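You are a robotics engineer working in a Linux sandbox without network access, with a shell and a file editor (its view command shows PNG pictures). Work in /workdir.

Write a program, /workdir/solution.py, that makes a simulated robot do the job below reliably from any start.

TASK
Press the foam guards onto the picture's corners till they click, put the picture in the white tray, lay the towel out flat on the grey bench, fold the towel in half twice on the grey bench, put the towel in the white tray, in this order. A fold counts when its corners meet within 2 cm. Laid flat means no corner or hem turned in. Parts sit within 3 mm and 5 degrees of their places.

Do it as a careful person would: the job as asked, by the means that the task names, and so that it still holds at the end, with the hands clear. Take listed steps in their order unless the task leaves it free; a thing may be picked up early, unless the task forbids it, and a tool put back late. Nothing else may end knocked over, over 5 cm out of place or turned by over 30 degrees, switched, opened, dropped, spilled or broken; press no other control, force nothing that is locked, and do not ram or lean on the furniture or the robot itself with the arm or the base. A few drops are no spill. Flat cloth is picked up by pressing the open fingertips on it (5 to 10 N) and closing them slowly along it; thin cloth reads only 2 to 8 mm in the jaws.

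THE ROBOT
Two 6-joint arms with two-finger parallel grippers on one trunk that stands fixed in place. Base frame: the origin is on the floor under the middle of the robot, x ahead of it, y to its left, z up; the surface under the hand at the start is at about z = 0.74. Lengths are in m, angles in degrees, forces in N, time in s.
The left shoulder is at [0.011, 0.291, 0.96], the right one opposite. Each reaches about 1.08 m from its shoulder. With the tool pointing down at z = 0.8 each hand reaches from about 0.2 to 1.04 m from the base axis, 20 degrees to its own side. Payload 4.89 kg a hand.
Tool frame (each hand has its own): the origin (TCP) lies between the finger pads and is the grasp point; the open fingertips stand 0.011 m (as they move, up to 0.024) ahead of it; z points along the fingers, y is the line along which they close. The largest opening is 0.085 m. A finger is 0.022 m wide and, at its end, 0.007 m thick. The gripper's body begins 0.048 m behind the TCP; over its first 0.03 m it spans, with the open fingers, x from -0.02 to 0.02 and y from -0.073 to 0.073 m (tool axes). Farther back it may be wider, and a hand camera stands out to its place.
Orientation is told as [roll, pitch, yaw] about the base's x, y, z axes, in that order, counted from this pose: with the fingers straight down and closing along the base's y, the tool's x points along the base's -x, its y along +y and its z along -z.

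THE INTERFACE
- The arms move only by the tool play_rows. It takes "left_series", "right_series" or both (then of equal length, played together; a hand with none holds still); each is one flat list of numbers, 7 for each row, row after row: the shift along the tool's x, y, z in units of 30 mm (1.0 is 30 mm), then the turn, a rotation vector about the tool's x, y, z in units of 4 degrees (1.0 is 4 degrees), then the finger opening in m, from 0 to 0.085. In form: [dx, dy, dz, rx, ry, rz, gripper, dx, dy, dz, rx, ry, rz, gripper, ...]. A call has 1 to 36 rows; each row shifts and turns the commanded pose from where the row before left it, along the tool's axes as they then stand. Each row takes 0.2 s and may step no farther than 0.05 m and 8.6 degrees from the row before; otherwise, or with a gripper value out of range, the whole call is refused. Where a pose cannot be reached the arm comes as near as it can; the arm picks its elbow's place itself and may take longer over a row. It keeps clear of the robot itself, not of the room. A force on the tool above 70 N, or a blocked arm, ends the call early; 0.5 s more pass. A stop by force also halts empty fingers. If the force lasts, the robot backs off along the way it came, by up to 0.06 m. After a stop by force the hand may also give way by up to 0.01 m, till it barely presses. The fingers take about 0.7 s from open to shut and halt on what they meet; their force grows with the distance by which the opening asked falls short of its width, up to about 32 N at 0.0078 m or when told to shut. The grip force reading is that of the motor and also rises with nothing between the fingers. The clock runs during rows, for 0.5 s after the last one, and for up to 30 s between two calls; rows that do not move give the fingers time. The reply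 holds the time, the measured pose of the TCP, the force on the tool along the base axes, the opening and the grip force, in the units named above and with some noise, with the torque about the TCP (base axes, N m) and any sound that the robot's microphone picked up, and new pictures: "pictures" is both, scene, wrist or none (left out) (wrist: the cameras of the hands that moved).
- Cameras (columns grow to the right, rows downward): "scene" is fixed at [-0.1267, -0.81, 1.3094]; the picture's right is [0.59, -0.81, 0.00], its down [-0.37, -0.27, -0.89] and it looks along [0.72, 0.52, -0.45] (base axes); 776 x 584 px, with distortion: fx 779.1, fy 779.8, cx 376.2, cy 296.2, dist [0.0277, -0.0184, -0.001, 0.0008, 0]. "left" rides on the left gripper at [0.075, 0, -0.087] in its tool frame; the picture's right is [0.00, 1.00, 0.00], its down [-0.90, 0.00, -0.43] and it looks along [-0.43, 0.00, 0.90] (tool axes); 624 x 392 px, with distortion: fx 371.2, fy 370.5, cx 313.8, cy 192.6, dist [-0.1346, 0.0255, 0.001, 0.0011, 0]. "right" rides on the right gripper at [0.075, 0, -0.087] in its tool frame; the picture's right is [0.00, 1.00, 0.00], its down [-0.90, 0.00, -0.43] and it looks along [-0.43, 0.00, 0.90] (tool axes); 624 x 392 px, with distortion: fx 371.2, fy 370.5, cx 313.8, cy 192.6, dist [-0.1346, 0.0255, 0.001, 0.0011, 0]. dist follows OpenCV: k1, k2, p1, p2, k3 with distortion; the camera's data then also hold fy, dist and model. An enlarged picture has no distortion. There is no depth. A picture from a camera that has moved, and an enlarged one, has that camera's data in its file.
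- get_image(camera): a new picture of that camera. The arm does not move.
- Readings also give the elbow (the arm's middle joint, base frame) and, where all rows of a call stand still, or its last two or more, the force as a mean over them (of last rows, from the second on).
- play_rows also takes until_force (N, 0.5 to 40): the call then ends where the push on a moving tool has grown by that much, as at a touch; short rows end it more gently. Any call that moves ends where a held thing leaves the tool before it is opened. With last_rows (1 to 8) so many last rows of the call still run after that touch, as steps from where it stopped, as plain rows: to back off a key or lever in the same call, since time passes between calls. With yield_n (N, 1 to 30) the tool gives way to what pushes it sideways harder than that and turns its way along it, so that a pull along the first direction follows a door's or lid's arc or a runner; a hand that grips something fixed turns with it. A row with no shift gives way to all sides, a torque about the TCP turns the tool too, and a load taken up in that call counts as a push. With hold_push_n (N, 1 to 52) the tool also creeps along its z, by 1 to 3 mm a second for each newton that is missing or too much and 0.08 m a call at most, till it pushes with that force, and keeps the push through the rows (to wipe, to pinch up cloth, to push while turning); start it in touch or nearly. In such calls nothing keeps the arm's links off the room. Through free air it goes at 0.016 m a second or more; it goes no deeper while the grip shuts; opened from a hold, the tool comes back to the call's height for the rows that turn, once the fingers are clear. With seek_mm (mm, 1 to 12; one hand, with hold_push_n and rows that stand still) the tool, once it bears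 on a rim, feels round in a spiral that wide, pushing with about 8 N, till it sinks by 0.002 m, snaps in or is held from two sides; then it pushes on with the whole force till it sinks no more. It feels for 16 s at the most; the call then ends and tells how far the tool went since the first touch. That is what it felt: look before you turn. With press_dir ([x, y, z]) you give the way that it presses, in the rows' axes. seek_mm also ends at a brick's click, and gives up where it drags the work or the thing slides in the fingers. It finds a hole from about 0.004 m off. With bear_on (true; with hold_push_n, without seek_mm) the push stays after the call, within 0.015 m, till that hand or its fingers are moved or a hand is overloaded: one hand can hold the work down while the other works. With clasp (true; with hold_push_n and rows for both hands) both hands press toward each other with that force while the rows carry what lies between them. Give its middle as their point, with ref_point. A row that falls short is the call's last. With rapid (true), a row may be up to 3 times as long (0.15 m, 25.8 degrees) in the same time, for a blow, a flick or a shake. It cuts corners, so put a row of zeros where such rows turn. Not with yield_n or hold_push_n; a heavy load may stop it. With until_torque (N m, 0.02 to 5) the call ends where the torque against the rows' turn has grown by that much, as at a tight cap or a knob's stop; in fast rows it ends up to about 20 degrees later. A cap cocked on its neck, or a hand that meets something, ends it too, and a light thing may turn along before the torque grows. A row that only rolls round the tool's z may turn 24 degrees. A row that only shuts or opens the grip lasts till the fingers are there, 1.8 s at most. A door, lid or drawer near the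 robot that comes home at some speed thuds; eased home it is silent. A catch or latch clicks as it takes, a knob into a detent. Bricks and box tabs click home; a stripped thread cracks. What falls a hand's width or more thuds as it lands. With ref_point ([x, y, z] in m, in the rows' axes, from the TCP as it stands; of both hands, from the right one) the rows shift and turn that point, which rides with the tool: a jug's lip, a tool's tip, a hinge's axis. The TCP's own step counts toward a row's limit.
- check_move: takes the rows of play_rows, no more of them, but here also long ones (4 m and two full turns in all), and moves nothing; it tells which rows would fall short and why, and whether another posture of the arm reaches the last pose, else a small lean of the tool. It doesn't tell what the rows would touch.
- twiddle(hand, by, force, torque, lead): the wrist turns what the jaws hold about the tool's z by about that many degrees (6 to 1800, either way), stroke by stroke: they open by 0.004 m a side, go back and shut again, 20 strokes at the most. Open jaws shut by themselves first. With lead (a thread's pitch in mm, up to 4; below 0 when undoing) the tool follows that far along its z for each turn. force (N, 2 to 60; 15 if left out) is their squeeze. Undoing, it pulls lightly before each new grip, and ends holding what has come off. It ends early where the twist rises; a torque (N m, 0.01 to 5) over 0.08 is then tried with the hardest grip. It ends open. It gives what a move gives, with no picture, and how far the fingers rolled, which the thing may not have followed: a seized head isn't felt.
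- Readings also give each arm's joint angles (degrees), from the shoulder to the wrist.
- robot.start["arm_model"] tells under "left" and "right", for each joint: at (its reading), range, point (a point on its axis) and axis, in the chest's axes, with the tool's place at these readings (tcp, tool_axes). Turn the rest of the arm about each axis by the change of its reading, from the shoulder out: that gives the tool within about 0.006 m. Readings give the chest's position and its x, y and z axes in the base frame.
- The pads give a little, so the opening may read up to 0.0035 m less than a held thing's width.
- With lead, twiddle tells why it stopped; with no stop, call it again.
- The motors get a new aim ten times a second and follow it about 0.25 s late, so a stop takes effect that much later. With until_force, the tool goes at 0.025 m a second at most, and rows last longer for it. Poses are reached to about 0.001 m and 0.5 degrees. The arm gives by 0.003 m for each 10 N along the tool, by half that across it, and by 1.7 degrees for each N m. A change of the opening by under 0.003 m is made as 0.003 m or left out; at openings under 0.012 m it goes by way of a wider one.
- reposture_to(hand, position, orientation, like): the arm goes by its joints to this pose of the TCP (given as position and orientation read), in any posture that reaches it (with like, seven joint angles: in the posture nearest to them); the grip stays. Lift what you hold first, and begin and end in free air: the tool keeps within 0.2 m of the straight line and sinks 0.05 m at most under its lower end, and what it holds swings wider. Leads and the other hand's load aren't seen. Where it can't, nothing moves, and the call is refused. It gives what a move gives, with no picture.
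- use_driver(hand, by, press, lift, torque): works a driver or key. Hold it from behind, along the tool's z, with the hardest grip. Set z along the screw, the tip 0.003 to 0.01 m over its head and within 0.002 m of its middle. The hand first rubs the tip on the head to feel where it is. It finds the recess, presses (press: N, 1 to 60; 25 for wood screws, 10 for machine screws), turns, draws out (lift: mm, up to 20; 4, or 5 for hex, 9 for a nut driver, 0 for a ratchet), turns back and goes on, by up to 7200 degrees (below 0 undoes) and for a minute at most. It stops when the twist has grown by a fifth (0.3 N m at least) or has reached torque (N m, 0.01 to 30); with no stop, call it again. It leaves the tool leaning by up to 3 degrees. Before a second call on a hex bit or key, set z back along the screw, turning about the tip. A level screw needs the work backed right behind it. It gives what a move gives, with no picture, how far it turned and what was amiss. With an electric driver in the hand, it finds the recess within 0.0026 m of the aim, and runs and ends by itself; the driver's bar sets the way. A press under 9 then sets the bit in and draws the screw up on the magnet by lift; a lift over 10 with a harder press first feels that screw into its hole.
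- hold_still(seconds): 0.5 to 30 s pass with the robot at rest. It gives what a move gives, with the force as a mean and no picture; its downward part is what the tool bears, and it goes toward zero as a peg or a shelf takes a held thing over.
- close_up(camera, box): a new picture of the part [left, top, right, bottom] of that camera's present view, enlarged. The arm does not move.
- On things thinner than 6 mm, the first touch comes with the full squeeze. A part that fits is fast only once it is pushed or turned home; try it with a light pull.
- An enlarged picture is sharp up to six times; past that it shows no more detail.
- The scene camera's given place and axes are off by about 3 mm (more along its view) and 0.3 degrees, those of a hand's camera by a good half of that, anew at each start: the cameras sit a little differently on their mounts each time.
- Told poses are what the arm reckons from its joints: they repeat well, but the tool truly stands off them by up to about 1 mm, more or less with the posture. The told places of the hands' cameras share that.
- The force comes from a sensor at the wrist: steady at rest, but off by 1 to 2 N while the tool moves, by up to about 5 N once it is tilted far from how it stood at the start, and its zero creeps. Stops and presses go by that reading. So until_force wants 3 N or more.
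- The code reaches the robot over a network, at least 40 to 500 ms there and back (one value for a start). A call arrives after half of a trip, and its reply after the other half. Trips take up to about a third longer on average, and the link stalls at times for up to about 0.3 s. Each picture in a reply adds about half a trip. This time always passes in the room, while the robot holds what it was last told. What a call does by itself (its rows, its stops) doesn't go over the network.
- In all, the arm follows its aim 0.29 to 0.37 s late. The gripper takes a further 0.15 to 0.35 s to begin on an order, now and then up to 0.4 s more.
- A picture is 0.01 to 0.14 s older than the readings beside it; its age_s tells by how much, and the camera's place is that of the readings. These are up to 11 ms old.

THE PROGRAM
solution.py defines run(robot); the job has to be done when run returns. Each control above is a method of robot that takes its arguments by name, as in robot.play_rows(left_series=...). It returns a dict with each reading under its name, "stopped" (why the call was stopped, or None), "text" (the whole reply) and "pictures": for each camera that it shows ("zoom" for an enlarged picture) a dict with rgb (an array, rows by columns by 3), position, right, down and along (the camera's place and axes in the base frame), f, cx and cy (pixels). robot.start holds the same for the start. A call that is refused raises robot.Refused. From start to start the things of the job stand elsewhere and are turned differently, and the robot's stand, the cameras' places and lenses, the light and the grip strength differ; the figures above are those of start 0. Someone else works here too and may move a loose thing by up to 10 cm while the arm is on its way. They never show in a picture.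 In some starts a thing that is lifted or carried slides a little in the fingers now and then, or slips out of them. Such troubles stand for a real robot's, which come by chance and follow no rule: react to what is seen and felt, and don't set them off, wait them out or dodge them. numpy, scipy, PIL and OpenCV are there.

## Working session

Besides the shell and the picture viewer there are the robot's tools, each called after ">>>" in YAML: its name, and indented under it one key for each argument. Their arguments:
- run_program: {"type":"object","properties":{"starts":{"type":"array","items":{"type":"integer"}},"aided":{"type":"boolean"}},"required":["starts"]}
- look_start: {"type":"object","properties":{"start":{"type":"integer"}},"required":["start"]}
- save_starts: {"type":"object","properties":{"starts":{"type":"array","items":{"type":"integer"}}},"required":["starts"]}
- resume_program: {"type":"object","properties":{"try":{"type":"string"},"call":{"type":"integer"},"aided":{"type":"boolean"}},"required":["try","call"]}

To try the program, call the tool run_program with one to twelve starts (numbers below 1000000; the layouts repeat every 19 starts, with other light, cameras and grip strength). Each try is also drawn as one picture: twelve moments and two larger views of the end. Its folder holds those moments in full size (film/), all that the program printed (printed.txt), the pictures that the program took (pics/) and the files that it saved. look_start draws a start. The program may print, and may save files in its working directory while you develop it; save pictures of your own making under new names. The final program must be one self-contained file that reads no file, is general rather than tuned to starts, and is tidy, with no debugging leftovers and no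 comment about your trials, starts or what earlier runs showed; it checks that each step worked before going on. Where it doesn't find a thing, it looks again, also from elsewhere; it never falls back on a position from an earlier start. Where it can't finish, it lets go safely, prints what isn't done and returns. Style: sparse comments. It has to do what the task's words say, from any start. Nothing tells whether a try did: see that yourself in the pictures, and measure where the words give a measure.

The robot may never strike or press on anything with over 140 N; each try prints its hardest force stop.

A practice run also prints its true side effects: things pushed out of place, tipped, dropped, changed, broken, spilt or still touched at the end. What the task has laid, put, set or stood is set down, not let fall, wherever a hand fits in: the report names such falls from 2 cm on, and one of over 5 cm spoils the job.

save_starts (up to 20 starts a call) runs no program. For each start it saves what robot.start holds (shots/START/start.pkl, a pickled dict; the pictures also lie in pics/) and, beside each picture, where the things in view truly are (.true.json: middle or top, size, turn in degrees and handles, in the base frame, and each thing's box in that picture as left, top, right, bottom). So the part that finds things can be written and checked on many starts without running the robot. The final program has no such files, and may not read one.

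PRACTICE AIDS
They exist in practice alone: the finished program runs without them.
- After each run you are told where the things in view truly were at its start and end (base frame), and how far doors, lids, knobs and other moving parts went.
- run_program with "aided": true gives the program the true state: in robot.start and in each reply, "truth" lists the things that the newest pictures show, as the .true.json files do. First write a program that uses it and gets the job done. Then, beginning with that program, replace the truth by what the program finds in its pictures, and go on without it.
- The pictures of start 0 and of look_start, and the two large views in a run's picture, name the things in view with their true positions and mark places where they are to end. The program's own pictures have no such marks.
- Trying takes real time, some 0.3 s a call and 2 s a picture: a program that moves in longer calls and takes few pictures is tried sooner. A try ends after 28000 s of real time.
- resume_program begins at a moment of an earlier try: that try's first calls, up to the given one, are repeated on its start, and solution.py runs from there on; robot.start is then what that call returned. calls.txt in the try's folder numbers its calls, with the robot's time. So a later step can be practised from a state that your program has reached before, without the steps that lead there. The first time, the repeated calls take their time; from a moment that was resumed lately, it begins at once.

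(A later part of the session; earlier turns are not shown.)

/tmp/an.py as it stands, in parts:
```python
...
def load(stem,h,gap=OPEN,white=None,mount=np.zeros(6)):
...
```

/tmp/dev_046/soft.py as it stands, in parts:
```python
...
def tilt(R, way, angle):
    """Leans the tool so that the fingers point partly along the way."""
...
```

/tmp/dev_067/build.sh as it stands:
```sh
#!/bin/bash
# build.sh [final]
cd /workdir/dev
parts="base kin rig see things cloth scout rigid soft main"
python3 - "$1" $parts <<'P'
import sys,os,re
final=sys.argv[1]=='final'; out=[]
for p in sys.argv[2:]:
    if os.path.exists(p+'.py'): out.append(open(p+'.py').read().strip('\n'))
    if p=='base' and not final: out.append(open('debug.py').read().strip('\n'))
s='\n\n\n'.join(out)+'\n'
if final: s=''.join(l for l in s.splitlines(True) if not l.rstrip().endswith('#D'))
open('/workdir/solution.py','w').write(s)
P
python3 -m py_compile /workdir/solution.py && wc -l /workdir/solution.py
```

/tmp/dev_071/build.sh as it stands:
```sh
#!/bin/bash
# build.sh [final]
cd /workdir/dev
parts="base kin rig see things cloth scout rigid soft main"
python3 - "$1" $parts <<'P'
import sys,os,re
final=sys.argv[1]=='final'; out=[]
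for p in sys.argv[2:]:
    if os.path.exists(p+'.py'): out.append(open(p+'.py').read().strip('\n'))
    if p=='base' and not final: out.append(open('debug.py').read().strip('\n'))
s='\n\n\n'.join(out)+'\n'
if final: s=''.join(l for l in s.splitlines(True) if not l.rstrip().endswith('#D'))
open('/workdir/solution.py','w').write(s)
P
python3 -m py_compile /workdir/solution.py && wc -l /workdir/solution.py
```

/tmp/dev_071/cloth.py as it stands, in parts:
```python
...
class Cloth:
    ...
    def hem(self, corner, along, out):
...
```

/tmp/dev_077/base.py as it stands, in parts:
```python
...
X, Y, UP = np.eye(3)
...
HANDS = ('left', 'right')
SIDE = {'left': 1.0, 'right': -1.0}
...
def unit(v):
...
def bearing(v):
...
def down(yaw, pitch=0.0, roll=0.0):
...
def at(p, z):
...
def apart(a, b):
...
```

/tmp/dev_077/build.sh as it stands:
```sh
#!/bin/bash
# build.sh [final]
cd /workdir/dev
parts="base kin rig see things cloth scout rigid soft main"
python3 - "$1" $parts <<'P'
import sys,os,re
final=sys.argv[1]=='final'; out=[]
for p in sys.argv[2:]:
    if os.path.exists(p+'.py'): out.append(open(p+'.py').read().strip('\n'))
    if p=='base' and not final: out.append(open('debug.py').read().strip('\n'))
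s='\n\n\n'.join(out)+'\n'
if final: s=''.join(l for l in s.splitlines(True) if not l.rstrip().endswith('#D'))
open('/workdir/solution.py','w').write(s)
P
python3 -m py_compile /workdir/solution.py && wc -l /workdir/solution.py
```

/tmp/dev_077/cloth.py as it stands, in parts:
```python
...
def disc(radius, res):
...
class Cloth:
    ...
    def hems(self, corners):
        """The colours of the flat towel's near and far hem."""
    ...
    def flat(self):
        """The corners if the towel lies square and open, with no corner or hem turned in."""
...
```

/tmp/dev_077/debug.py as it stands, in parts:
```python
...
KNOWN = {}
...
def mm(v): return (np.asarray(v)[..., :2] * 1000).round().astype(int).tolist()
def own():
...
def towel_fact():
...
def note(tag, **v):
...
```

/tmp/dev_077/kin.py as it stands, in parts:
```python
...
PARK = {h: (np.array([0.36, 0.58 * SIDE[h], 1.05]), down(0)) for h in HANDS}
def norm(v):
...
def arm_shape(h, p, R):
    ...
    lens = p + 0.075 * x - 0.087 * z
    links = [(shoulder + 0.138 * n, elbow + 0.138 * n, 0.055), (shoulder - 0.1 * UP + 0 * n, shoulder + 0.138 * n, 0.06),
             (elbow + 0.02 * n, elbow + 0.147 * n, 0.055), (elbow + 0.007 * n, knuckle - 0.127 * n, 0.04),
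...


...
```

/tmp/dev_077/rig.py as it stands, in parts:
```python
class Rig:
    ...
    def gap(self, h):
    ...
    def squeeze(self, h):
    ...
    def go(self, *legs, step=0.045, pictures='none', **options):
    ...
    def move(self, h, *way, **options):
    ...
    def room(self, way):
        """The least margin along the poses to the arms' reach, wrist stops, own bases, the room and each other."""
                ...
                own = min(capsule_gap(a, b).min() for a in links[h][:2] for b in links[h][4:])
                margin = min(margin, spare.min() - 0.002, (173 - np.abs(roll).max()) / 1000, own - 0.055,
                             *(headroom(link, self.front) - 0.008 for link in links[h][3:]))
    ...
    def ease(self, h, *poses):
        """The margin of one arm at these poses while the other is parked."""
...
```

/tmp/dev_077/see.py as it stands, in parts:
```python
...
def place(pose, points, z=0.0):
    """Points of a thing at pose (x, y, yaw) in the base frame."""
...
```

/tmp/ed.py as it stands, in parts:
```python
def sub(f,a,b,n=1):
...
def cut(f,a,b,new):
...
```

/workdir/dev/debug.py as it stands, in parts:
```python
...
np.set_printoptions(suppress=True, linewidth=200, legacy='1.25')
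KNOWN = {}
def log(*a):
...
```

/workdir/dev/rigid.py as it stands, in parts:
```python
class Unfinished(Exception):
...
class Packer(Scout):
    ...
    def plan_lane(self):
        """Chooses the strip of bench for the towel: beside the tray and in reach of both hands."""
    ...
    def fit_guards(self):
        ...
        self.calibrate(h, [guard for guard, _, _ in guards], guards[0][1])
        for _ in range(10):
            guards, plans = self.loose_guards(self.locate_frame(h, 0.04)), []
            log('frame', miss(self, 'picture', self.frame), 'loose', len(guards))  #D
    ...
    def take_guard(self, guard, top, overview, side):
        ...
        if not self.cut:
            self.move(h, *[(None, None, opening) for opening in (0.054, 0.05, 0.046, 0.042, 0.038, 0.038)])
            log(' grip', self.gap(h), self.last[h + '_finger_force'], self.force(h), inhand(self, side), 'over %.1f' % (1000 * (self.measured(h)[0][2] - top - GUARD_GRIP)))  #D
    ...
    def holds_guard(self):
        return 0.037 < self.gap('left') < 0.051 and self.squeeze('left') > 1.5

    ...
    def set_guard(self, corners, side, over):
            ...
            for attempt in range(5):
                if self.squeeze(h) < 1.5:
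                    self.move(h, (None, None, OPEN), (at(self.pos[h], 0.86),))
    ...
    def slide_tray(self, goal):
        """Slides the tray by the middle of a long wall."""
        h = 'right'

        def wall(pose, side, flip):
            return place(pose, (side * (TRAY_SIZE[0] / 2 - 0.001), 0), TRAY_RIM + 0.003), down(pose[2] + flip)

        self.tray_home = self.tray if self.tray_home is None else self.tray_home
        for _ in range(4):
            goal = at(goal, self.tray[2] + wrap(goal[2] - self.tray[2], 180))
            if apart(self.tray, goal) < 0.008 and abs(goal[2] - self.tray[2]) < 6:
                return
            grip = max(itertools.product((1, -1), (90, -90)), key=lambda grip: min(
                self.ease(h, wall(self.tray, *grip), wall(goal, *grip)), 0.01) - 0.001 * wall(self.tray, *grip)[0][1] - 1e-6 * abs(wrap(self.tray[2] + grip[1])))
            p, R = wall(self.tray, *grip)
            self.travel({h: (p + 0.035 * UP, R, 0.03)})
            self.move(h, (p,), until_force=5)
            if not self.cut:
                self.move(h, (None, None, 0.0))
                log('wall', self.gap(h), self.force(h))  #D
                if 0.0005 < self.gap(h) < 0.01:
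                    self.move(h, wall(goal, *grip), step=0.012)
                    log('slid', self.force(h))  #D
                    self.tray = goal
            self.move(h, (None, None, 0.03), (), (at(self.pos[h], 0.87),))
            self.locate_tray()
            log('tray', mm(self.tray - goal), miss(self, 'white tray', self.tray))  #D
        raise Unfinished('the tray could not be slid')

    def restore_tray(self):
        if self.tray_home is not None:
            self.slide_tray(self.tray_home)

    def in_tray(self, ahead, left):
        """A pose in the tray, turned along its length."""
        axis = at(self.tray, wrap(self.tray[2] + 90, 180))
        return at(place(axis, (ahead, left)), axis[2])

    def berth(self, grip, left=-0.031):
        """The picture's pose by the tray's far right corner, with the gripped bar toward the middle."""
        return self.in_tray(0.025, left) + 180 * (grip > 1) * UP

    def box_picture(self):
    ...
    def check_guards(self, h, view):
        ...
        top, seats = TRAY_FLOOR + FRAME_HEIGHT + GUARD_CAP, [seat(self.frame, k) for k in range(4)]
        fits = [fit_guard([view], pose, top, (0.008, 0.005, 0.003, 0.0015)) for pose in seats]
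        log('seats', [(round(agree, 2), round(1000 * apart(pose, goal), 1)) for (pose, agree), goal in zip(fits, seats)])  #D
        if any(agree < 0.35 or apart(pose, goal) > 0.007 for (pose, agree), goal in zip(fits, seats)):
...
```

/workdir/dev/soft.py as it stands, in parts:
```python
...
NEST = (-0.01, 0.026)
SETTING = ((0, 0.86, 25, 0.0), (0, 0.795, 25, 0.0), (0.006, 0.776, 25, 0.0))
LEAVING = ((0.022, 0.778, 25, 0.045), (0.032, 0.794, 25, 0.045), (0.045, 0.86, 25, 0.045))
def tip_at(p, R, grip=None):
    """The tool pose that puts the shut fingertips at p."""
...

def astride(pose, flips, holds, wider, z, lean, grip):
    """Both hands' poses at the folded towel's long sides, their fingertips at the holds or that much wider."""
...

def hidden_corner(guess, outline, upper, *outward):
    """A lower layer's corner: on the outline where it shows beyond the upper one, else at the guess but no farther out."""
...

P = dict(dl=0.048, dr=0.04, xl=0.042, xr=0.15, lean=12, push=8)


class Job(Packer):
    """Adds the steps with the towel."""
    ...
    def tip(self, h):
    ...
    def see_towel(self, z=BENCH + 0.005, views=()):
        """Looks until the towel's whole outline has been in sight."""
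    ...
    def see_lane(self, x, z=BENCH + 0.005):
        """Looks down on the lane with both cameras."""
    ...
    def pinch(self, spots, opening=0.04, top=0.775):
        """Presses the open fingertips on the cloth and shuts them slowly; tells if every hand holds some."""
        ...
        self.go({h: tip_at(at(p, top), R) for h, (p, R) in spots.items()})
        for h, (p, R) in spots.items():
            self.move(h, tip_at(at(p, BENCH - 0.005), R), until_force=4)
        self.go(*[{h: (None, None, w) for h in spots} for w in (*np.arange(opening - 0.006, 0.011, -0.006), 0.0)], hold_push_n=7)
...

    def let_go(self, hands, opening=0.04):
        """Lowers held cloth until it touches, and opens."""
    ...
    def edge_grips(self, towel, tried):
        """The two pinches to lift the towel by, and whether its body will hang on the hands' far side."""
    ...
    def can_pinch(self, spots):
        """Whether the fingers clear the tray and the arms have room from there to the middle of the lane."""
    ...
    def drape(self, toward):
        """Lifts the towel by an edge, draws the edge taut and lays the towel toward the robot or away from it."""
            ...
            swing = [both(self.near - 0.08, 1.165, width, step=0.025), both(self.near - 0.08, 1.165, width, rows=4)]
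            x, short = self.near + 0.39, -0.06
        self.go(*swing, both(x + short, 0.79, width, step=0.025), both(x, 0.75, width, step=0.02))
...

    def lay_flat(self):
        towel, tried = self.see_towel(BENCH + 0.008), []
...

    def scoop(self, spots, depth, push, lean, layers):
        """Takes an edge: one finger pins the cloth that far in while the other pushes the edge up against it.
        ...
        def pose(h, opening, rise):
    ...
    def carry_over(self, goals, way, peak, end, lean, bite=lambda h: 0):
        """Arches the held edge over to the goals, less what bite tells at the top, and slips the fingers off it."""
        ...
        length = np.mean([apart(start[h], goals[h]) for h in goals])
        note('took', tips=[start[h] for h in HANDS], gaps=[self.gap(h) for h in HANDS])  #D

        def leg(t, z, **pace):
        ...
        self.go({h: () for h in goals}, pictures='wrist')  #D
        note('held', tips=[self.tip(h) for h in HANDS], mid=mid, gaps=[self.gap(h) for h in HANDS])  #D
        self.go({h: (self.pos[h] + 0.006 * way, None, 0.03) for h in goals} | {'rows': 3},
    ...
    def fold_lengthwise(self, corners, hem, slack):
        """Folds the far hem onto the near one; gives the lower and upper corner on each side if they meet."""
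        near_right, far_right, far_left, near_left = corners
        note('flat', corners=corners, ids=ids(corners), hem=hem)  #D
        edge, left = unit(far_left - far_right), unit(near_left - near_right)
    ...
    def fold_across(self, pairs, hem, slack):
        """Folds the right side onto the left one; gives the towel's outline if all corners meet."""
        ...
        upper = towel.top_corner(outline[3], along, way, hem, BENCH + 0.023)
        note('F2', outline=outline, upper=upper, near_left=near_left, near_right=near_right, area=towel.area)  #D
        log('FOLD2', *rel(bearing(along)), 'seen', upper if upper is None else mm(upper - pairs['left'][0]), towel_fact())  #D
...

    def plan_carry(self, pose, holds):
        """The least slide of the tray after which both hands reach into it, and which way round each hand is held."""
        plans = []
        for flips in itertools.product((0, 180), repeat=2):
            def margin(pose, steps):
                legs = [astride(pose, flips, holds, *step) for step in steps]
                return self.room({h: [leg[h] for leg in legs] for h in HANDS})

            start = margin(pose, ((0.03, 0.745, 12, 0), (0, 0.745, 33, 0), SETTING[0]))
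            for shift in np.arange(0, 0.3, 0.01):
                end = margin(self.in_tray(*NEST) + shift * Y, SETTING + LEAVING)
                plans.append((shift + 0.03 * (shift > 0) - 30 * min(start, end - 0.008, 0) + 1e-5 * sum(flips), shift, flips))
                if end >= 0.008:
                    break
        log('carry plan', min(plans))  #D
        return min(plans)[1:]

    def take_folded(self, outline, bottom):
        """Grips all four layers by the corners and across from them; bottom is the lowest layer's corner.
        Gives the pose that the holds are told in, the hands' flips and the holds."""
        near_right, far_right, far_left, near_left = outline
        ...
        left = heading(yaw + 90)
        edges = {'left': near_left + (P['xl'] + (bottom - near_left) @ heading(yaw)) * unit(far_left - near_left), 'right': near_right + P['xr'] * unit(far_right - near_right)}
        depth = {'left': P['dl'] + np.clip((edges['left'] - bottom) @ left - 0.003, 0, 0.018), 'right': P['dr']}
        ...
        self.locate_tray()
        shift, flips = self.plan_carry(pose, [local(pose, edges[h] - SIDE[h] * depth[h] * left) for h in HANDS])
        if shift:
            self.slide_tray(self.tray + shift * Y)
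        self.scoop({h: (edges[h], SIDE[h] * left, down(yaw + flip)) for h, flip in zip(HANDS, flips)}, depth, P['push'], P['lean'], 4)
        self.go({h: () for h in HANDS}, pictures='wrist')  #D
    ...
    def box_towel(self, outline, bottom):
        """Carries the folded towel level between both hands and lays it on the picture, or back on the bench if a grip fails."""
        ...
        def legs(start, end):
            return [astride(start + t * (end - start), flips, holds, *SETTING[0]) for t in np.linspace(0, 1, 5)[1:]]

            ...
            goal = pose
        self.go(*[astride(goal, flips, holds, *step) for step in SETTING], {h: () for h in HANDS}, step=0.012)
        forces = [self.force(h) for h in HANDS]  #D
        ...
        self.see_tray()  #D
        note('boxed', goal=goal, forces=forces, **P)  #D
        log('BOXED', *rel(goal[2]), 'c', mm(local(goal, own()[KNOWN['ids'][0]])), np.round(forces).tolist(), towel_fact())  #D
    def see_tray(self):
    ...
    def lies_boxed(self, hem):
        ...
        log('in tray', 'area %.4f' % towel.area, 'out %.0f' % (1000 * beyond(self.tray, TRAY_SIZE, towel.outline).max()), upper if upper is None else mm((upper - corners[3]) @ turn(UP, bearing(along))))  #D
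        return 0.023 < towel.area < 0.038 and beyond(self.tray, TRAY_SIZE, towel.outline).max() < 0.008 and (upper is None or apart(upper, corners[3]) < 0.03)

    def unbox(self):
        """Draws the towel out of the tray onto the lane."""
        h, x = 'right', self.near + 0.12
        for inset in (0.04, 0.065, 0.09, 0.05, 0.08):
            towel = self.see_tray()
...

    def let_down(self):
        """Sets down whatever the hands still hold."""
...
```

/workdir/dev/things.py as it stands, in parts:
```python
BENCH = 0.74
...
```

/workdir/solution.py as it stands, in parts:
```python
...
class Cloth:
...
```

```bash
cd /workdir && cp -r dev /tmp/dev_078 && cat /tmp/ed.py && cat > /tmp/x.py <<'E'
exec(open('/tmp/ed.py').read())
sub('rigid.py',"(0.054, 0.05, 0.046, 0.042, 0.038, 0.038)","(0.05, 0.045, 0.04, 0.035, 0.031, 0.027)")
sub('rigid.py',"return 0.037 < self.gap('left') < 0.051 and self.squeeze('left') > 1.5","return 0.0283 < self.gap('left') < 0.051 and self.squeeze('left') > 6")
sub('rigid.py',"if self.squeeze(h) < 1.5:","if self.squeeze(h) < 6:")
sub('rigid.py',"""        for _ in range(10):
            guards, plans""","""        for _ in range(18):
            guards, plans""")
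sub('scout.py',"""(0.008, 0.005, 0.003, 0.0015))
                if agree > 0.7:""","""(0.008, 0.005, 0.003, 0.0025))
                if agree > 0.6:""")
sub('kin.py',"elbow + 0.138 * n, 0.055), (shoulder - 0.1 * UP + 0 * n, shoulder + 0.138 * n, 0.06)","elbow + 0.138 * n, 0.082), (shoulder - 0.1 * UP + 0 * n, shoulder + 0.138 * n, 0.087)")
sub('rig.py',"own - 0.055","own - 0.028")
cut('soft.py',"        for h, (p, R) in spots.items():\n            self.move(h, tip_at(at(p, BENCH - 0.005), R), until_force=4)","    def let_go",'''        for attempt in range(2):
            if attempt:
                self.go({h: (None, None, opening) for h in spots} | {'rows': 3}, {h: tip_at(at(p, top), R) for h, (p, R) in spots.items()})
            for h, (p, R) in spots.items():
                self.move(h, tip_at(at(p, BENCH - 0.005), R), until_force=4)
            self.go(*[{h: (None, None, w) for h in spots} for w in (*np.arange(opening - 0.006, 0.011, -0.006), 0.0)], hold_push_n=7 + 2 * attempt)
            self.go({h: (self.pos[h] + 0.03 * UP,) for h in spots})
            log('pinch', [(self.gap(h), mm(own()[np.linalg.norm(own() - self.tip(h), axis=1).argmin()] - self.tip(h)), int(np.linalg.norm(own() - self.tip(h), axis=1).argmin())) for h in spots])  #D
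            spots = {h: (p + 0.006 * unit(at(self.towel.centre - p, 0)), R) for h, (p, R) in spots.items() if self.gap(h) < 0.0015}
            if not spots:
                return True
        return False

''')
sub('soft.py',"x, short = self.near + 0.39, -0.06","x, short = self.near + (0.39 if width < 0.3 else 0.29), -0.06")
cut('soft.py',"    def lay_flat(self):","    def scoop(",'''    def trail(self, h):
        """Lifts the pinched towel clear and trails it down across the lane."""
        x = self.near + 0.12
        self.move(h, (at(self.pos[h], 1.0),), *[tip_at((x, self.lane + SIDE[h] * y, z), down(0)) for y, z in ((0.1, 1.22), (-0.1, 1.22), (-0.12, 1.05), (0.1, 0.8))], step=0.03)
        self.towel.centre = np.array([x, self.lane, BENCH])

    def stir(self):
        """Lays the towel anew with one hand, for when two cannot take it."""
        cloth = self.towel.chart.P[cv2.erode(self.towel.mask, disc(0.015, self.towel.chart.res)) > 0]
        spot = cloth[np.argmin(np.linalg.norm(cloth - (self.near + 0.05, self.lane + 0.1, BENCH), axis=1))]
        h = max(HANDS, key=lambda h: self.ease(h, tip_at(spot, down(0))))
        log('stir', h, spot.round(3))  #D
        if self.pinch({h: (spot, down(0))}, top=0.8):
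            self.trail(h)
        self.let_go([h])

    def lift(self, spots, toward):
        held = self.pinch(spots)
        if held:
            self.drape(toward)
        else:
            self.let_go(HANDS)
        return held

    def lay_flat(self, towel):
        tried = []
        for _ in range(24):
            corners = towel.flat()
            if corners is not None and apart(corners.mean(0), (self.near + 0.2, self.lane)) < 0.08:
                return corners, towel.hems(corners)
            spots, toward = self.edge_grips(towel, tried)
            if spots is None:
                self.stir()
            elif self.lift(spots, toward):
                tried[-1][1] = 0.3
            towel = self.see_lane(self.near + 0.22)
        raise Unfinished('the towel does not lie flat')

    def unfold_across(self):
        """Turns the top of the twice-folded towel back to the right."""
        _, _, far_left, near_left = self.towel.corners()[0]
        along = unit(far_left - near_left)
        way = np.cross(along, UP)
        spots = {h: (near_left + back * along + 0.028 * way, tilt(down(bearing(along)), -along * SIDE[h], 9)) for h, back in zip(HANDS, (0.18, 0.027))}
        if self.pinch(spots, top=0.79):
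            self.carry_over({h: p + 0.23 * way for h, (p, _) in spots.items()}, way, 0.098, 0.758, 0)
        else:
            self.let_go(HANDS)
        self.see_lane(self.near + 0.1, BENCH + 0.008)
        log('UNFOLDED', mm(own()[KNOWN['ids']] - own()[KNOWN['ids'][0]]), towel_fact())  #D

    def unfold_lengthwise(self):
        """Lays the once-folded towel out again by its upper hem."""
        near_right, _, _, near_left = self.towel.corners()[0]
        along = np.cross(unit(near_left - near_right), UP)
        spots = {h: (place(at(p, bearing(along)), (0.018, -0.027 * SIDE[h])), down(bearing(along))) for h, p in zip(HANDS, (near_left, near_right))}
        if apart(near_left, near_right) > 0.24 and self.can_pinch(spots):
            self.lift(spots, True)

''')
sub('soft.py',"        note('took',","        if 'ids' in KNOWN and KNOWN.get('folding'): note('took',")
sub('soft.py',"        note('held',","        if KNOWN.get('folding'): note('held',")
sub('soft.py',"        note('flat', corners","        KNOWN['folding'] = 1; note('flat', corners")
sub('soft.py',"        note('F2', outline","        KNOWN['folding'] = 0; note('F2', outline")
cut('soft.py',"    def plan_carry(","    def take_folded(",'''    def plan_carry(self, pose, holds):
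        """The least slide of the tray after which both hands reach into it, and which way round each hand is held."""
        plans = []
        for flips, ahead in itertools.product(((0, 0), (180, 0)), (0, 0.04, 0.08)):
            def margin(pose, steps):
                legs = [astride(pose, flips, holds, *step) for step in steps]
                return self.room({h: [leg[h] for leg in legs] for h in HANDS})

            start = margin(pose, ((0.03, 0.745, 12, 0), (0, 0.745, 33, 0), SETTING[0]))
            for left in np.arange(0, 0.205, 0.01):
                shift = ahead * X + left * Y
                end = margin(self.in_tray(*NEST) + shift, SETTING + LEAVING)
                plans.append((np.linalg.norm(shift) - 30 * min(start, end - 0.008, 0) + 0.02 * any(flips), shift, flips))
                if end >= 0.008:
                    break
        log('carry plan', min(plans, key=lambda plan: plan[0]))  #D
        return min(plans, key=lambda plan: plan[0])[1:]

''')
sub('soft.py',"""        if shift:
            self.slide_tray(self.tray + shift * Y)""","""        if shift.any():
            self.slide_tray(self.tray + shift)""")
sub('soft.py',"P = dict(dl=0.048, dr=0.04, xl=0.042, xr=0.15, lean=12, push=8)\n\n\n","")
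sub('soft.py',"P['xl'] + (bottom","0.042 + (bottom"); sub('soft.py',"P['xr']","0.15"); sub('soft.py',"P['dl']","0.048"); sub('soft.py',"P['dr']","0.04"); sub('soft.py',"P['xl']","0.042"); sub('soft.py',"P['push'], P['lean']","8, 12"); sub('soft.py',", forces=forces, **P)",", forces=forces)")
sub('soft.py',"0.023 < towel.area","0.019 < towel.area")
cut('soft.py',"        h, x = 'right', self.near + 0.12\n","    def let_down",'''        h = 'right'
        for inset in (0.04, 0.065, 0.09, 0.05, 0.08):
            towel = self.see_tray()
            if towel is None:
                return
            corner, self.towel = towel.corners()[0][3], towel
            if self.pinch({h: (corner + inset * unit(towel.centre - corner), down(self.in_tray(0, 0)[2]))}, top=0.825):
                self.trail(h)
                self.let_go([h])
            else:
                self.move(h, (None, None, 0.04), (at(self.pos[h], 0.88),))
        if self.see_tray() is not None:
            raise Unfinished('the towel lies badly in the tray and could not be taken out again')

    def pack_towel(self):
        """Lays the towel flat, folds it twice and boxes it; starts over when a step does not come out well."""
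        towel = self.see_towel(BENCH + 0.008)
        for attempt in range(8):
            slack = min(0.017 + 0.001 * attempt, 0.021)
            corners, (near, far) = self.lay_flat(towel)
            pairs = self.fold_lengthwise(corners, far, slack)
            outline = pairs and self.fold_across(pairs, near, slack)
            if attempt == 0 and KNOWN.get('force'): outline = None  #D
            if outline is not None:
                self.box_towel(outline, pairs['left'][0])
                self.restore_tray()
                if self.lies_boxed(near):
                    return
            if attempt == 7:
                break
            if outline is not None:
                self.unbox()
            else:
                if pairs:
                    self.unfold_across()
                self.unfold_lengthwise()
            towel = self.see_lane(self.near + 0.22)
        raise Unfinished('the towel is not neatly folded in the tray')

''')
E
python3 /tmp/x.py && sed -i "s/^KNOWN = {}/KNOWN = {'force': 1}/" dev/debug.py && dev/build.sh && sed -n '/def pinch/,/def let_go/p' dev/soft.py && cat > /tmp/k3.py <<'E'
exec(open('/tmp/an.py').read())
class J(Job):
    def __init__(s): s.pos={h:PARK[h][0] for h in HANDS}; s.rot={h:PARK[h][1] for h in HANDS}
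seen={}
for f in glob.glob('/workdir/shots/*/pics/*scene*.true.json'):
    s=int(f.split('/')[3]); T=json.load(open(f)); T=T if isinstance(T,list) else T.get('things',T)
    t=[x for x in T if x['name']=='white tray']; b=[x for x in T if x['name']=='grey bench']
    if t: seen[s%19]=(np.array([*t[0].get('centre',t[0].get('top'))[:2],t[0].get('yaw')]),b[0]['top'][0]-0.4)
holds=[np.array([-0.062,0.003]),np.array([0.035,-0.058])]
def log(*a): print(k,j.tray,'near %.2f lane %.2f'%(j.near,j.lane),a)
for k in sorted(seen):
    j=J(); j.tray,j.front=seen[k]; j.plan_lane(); j.plan_carry(np.array([j.near+0.095,j.lane+0.095,0]),holds)
E
python3 /tmp/k3.py
```

```text
def sub(f,a,b,n=1):
    f='/workdir/dev/'+f; s=open(f).read(); assert s.count(a)>=1,(f,a); open(f,'w').write(s.replace(a,b) if n==0 else s.replace(a,b,n))
def cut(f,a,b,new):
    f='/workdir/dev/'+f; s=open(f).read(); i=s.index(a); j=len(s) if b is None else s.index(b,i); open(f,'w').write(s[:i]+new+s[j:])
1679 /workdir/solution.py
    def pinch(self, spots, opening=0.04, top=0.775):
        """Presses the open fingertips on the cloth and shuts them slowly; tells if every hand holds some."""
        self.travel(PARK | {h: tip_at(at(p, top + 0.045), R, opening) for h, (p, R) in spots.items()})
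        self.go({h: tip_at(at(p, top), R) for h, (p, R) in spots.items()})
        for attempt in range(2):
            if attempt:
                self.go({h: (None, None, opening) for h in spots} | {'rows': 3}, {h: tip_at(at(p, top), R) for h, (p, R) in spots.items()})
            for h, (p, R) in spots.items():
                self.move(h, tip_at(at(p, BENCH - 0.005), R), until_force=4)
            self.go(*[{h: (None, None, w) for h in spots} for w in (*np.arange(opening - 0.006, 0.011, -0.006), 0.0)], hold_push_n=7 + 2 * attempt)
            self.go({h: (self.pos[h] + 0.03 * UP,) for h in spots})
            log('pinch', [(self.gap(h), mm(own()[np.linalg.norm(own() - self.tip(h), axis=1).argmin()] - self.tip(h)), int(np.linalg.norm(own() - self.tip(h), axis=1).argmin())) for h in spots])  #D
            spots = {h: (p + 0.006 * unit(at(self.towel.centre - p, 0)), R) for h, (p, R) in spots.items() if self.gap(h) < 0.0015}
            if not spots:
                return True
        return False

    def let_go(self, hands, opening=0.04):
0 [  0.565  -0.541 -94.   ] near 0.41 lane -0.09 ('carry plan', (0.03, array([0.  , 0.03, 0.  ]), (0, 0)))
1 [   0.524   -0.553 -101.   ] near 0.40 lane -0.09 ('carry plan', (0.02, array([0.  , 0.02, 0.  ]), (0, 0)))
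2 [  0.458  -0.547 -91.   ] near 0.40 lane -0.09 ('carry plan', (0.0, array([0., 0., 0.]), (0, 0)))
3 [  0.612  -0.447 -73.   ] near 0.45 lane -0.05 ('carry plan', (0.0, array([0., 0., 0.]), (0, 0)))
4 [  0.462  -0.509 -82.   ] near 0.40 lane -0.09 ('carry plan', (0.0, array([0., 0., 0.]), (0, 0)))
5 [   0.474   -0.424 -111.   ] near 0.40 lane -0.04 ('carry plan', (0.0, array([0., 0., 0.]), (0, 0)))
6 [  0.483  -0.477 -90.   ] near 0.40 lane -0.09 ('carry plan', (0.0, array([0., 0., 0.]), (0, 0)))
7 [  0.545  -0.604 -88.   ] near 0.41 lane -0.09 ('carry plan', (0.08, array([0.  , 0.08, 0.  ]), (0, 0)))
8 [   0.509   -0.529 -103.   ] near 0.40 lane -0.09 ('carry plan', (0.0, array([0., 0., 0.]), (0, 0)))
9 [  0.516  -0.661 -94.   ] near 0.40 lane -0.09 ('carry plan', (0.13, array([0.  , 0.13, 0.  ]), (0, 0)))
10 [  0.541  -0.507 -82.   ] near 0.41 lane -0.09 ('carry plan', (0.0, array([0., 0., 0.]), (0, 0)))
11 [  0.384  -0.571 -85.   ] near 0.40 lane -0.09 ('carry plan', (0.08246211251235322, array([0.08, 0.02, 0.  ]), (0, 0)))
12 [  0.453  -0.557 -85.   ] near 0.40 lane -0.09 ('carry plan', (0.0, array([0., 0., 0.]), (0, 0)))
13 [   0.476   -0.569 -107.   ] near 0.40 lane -0.09 ('carry plan', (0.02, array([0.  , 0.02, 0.  ]), (0, 0)))
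14 [  0.473  -0.414 -62.   ] near 0.40 lane -0.02 ('carry plan', (0.0, array([0., 0., 0.]), (0, 0)))
15 [  0.398  -0.476 -92.   ] near 0.40 lane -0.09 ('carry plan', (0.02, array([0., 0., 0.]), (180, 0)))
16 [  0.478  -0.543 -68.   ] near 0.40 lane -0.09 ('carry plan', (0.05, array([0.  , 0.05, 0.  ]), (0, 0)))
17 [  0.389  -0.459 -99.   ] near 0.40 lane -0.09 ('carry plan', (0.02, array([0., 0., 0.]), (180, 0)))
18 [  0.473  -0.54  -87.   ] near 0.40 lane -0.09 ('carry plan', (0.0, array([0., 0., 0.]), (0, 0)))
```

```bash
cd /workdir && cat > /tmp/x.py <<'E'
exec(open('/tmp/ed.py').read())
cut('soft.py',"def astride(","def hidden_corner",'''def astride(pose, holds, wider, z, lean, grip):
    """Both hands' poses at the folded towel's long sides, their fingertips at the holds or that much wider."""
    left = heading(pose[2] + 90)
    return {h: tip_at(place(pose, hold, z) + SIDE[h] * wider * left, tilt(down(pose[2]), -SIDE[h] * left, lean), grip) for h, hold in zip(HANDS, holds)}


''')
cut('soft.py',"    def plan_carry(","    def take_folded(",'''    def tray_shift(self, holds):
        """The least slide of the tray after which both hands reach into it."""
        def cost(shift):
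            legs = [astride(self.in_tray(*NEST) + shift, holds, *step) for step in SETTING + LEAVING]
            return np.linalg.norm(shift) - 30 * min(self.room({h: [leg[h] for leg in legs] for h in HANDS}) - 0.008, 0)

        return min((ahead * X + left * Y for ahead in (0, 0.03, 0.06, 0.09) for left in (0, *np.arange(0.02, 0.205, 0.015))), key=cost)

''')
sub('soft.py',"shift, flips = self.plan_carry(pose, [local(pose, edges[h] - SIDE[h] * depth[h] * left) for h in HANDS])","shift = self.tray_shift([local(pose, edges[h] - SIDE[h] * depth[h] * left) for h in HANDS])\n        log('carry plan', shift)  #D")
sub('soft.py',"down(yaw + flip)) for h, flip in zip(HANDS, flips)}","down(yaw)) for h in HANDS}")
sub('soft.py',"pose, flips, ","pose, ",0); sub('soft.py',"goal, flips, ","goal, ",0); sub('soft.py',"start), flips, ","start), ",0)
sub('soft.py',"Gives the pose that the holds are told in, the hands' flips and the holds.","Gives the pose that the holds are told in, and the holds.")
E
python3 /tmp/x.py && dev/build.sh && grep -n flips dev/soft.py; sed -i 's/j.plan_carry(np.array.*/log(j.tray_shift(holds))/' /tmp/k3.py; time python3 /tmp/k3.py | cut -c1-120; python3 -m pyflakes solution.py 2>/dev/null | head
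```

```text
1669 /workdir/solution.py
0 [  0.565  -0.541 -94.   ] near 0.41 lane -0.09 (array([0.   , 0.035, 0.   ]),)
1 [   0.524   -0.553 -101.   ] near 0.40 lane -0.09 (array([0.  , 0.02, 0.  ]),)
2 [  0.458  -0.547 -91.   ] near 0.40 lane -0.09 (array([0., 0., 0.]),)
3 [  0.612  -0.447 -73.   ] near 0.45 lane -0.05 (array([0., 0., 0.]),)
4 [  0.462  -0.509 -82.   ] near 0.40 lane -0.09 (array([0., 0., 0.]),)
5 [   0.474   -0.424 -111.   ] near 0.40 lane -0.04 (array([0., 0., 0.]),)
6 [  0.483  -0.477 -90.   ] near 0.40 lane -0.09 (array([0., 0., 0.]),)
7 [  0.545  -0.604 -88.   ] near 0.41 lane -0.09 (array([0.  , 0.08, 0.  ]),)
8 [   0.509   -0.529 -103.   ] near 0.40 lane -0.09 (array([0., 0., 0.]),)
9 [  0.516  -0.661 -94.   ] near 0.40 lane -0.09 (array([0.   , 0.125, 0.   ]),)
10 [  0.541  -0.507 -82.   ] near 0.41 lane -0.09 (array([0., 0., 0.]),)
11 [  0.384  -0.571 -85.   ] near 0.40 lane -0.09 (array([0.06, 0.02, 0.  ]),)
12 [  0.453  -0.557 -85.   ] near 0.40 lane -0.09 (array([0., 0., 0.]),)
13 [   0.476   -0.569 -107.   ] near 0.40 lane -0.09 (array([0.  , 0.02, 0.  ]),)
14 [  0.473  -0.414 -62.   ] near 0.40 lane -0.02 (array([0., 0., 0.]),)
15 [  0.398  -0.476 -92.   ] near 0.40 lane -0.09 (array([0.03 , 0.035, 0.   ]),)
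16 [  0.478  -0.543 -68.   ] near 0.40 lane -0.09 (array([0.03, 0.02, 0.  ]),)
17 [  0.389  -0.459 -99.   ] near 0.40 lane -0.09 (array([0.03, 0.  , 0.  ]),)
18 [  0.473  -0.54  -87.   ] near 0.40 lane -0.09 (array([0., 0., 0.]),)
real	0m10.477s
user	0m10.479s
sys	0m0.116s
```

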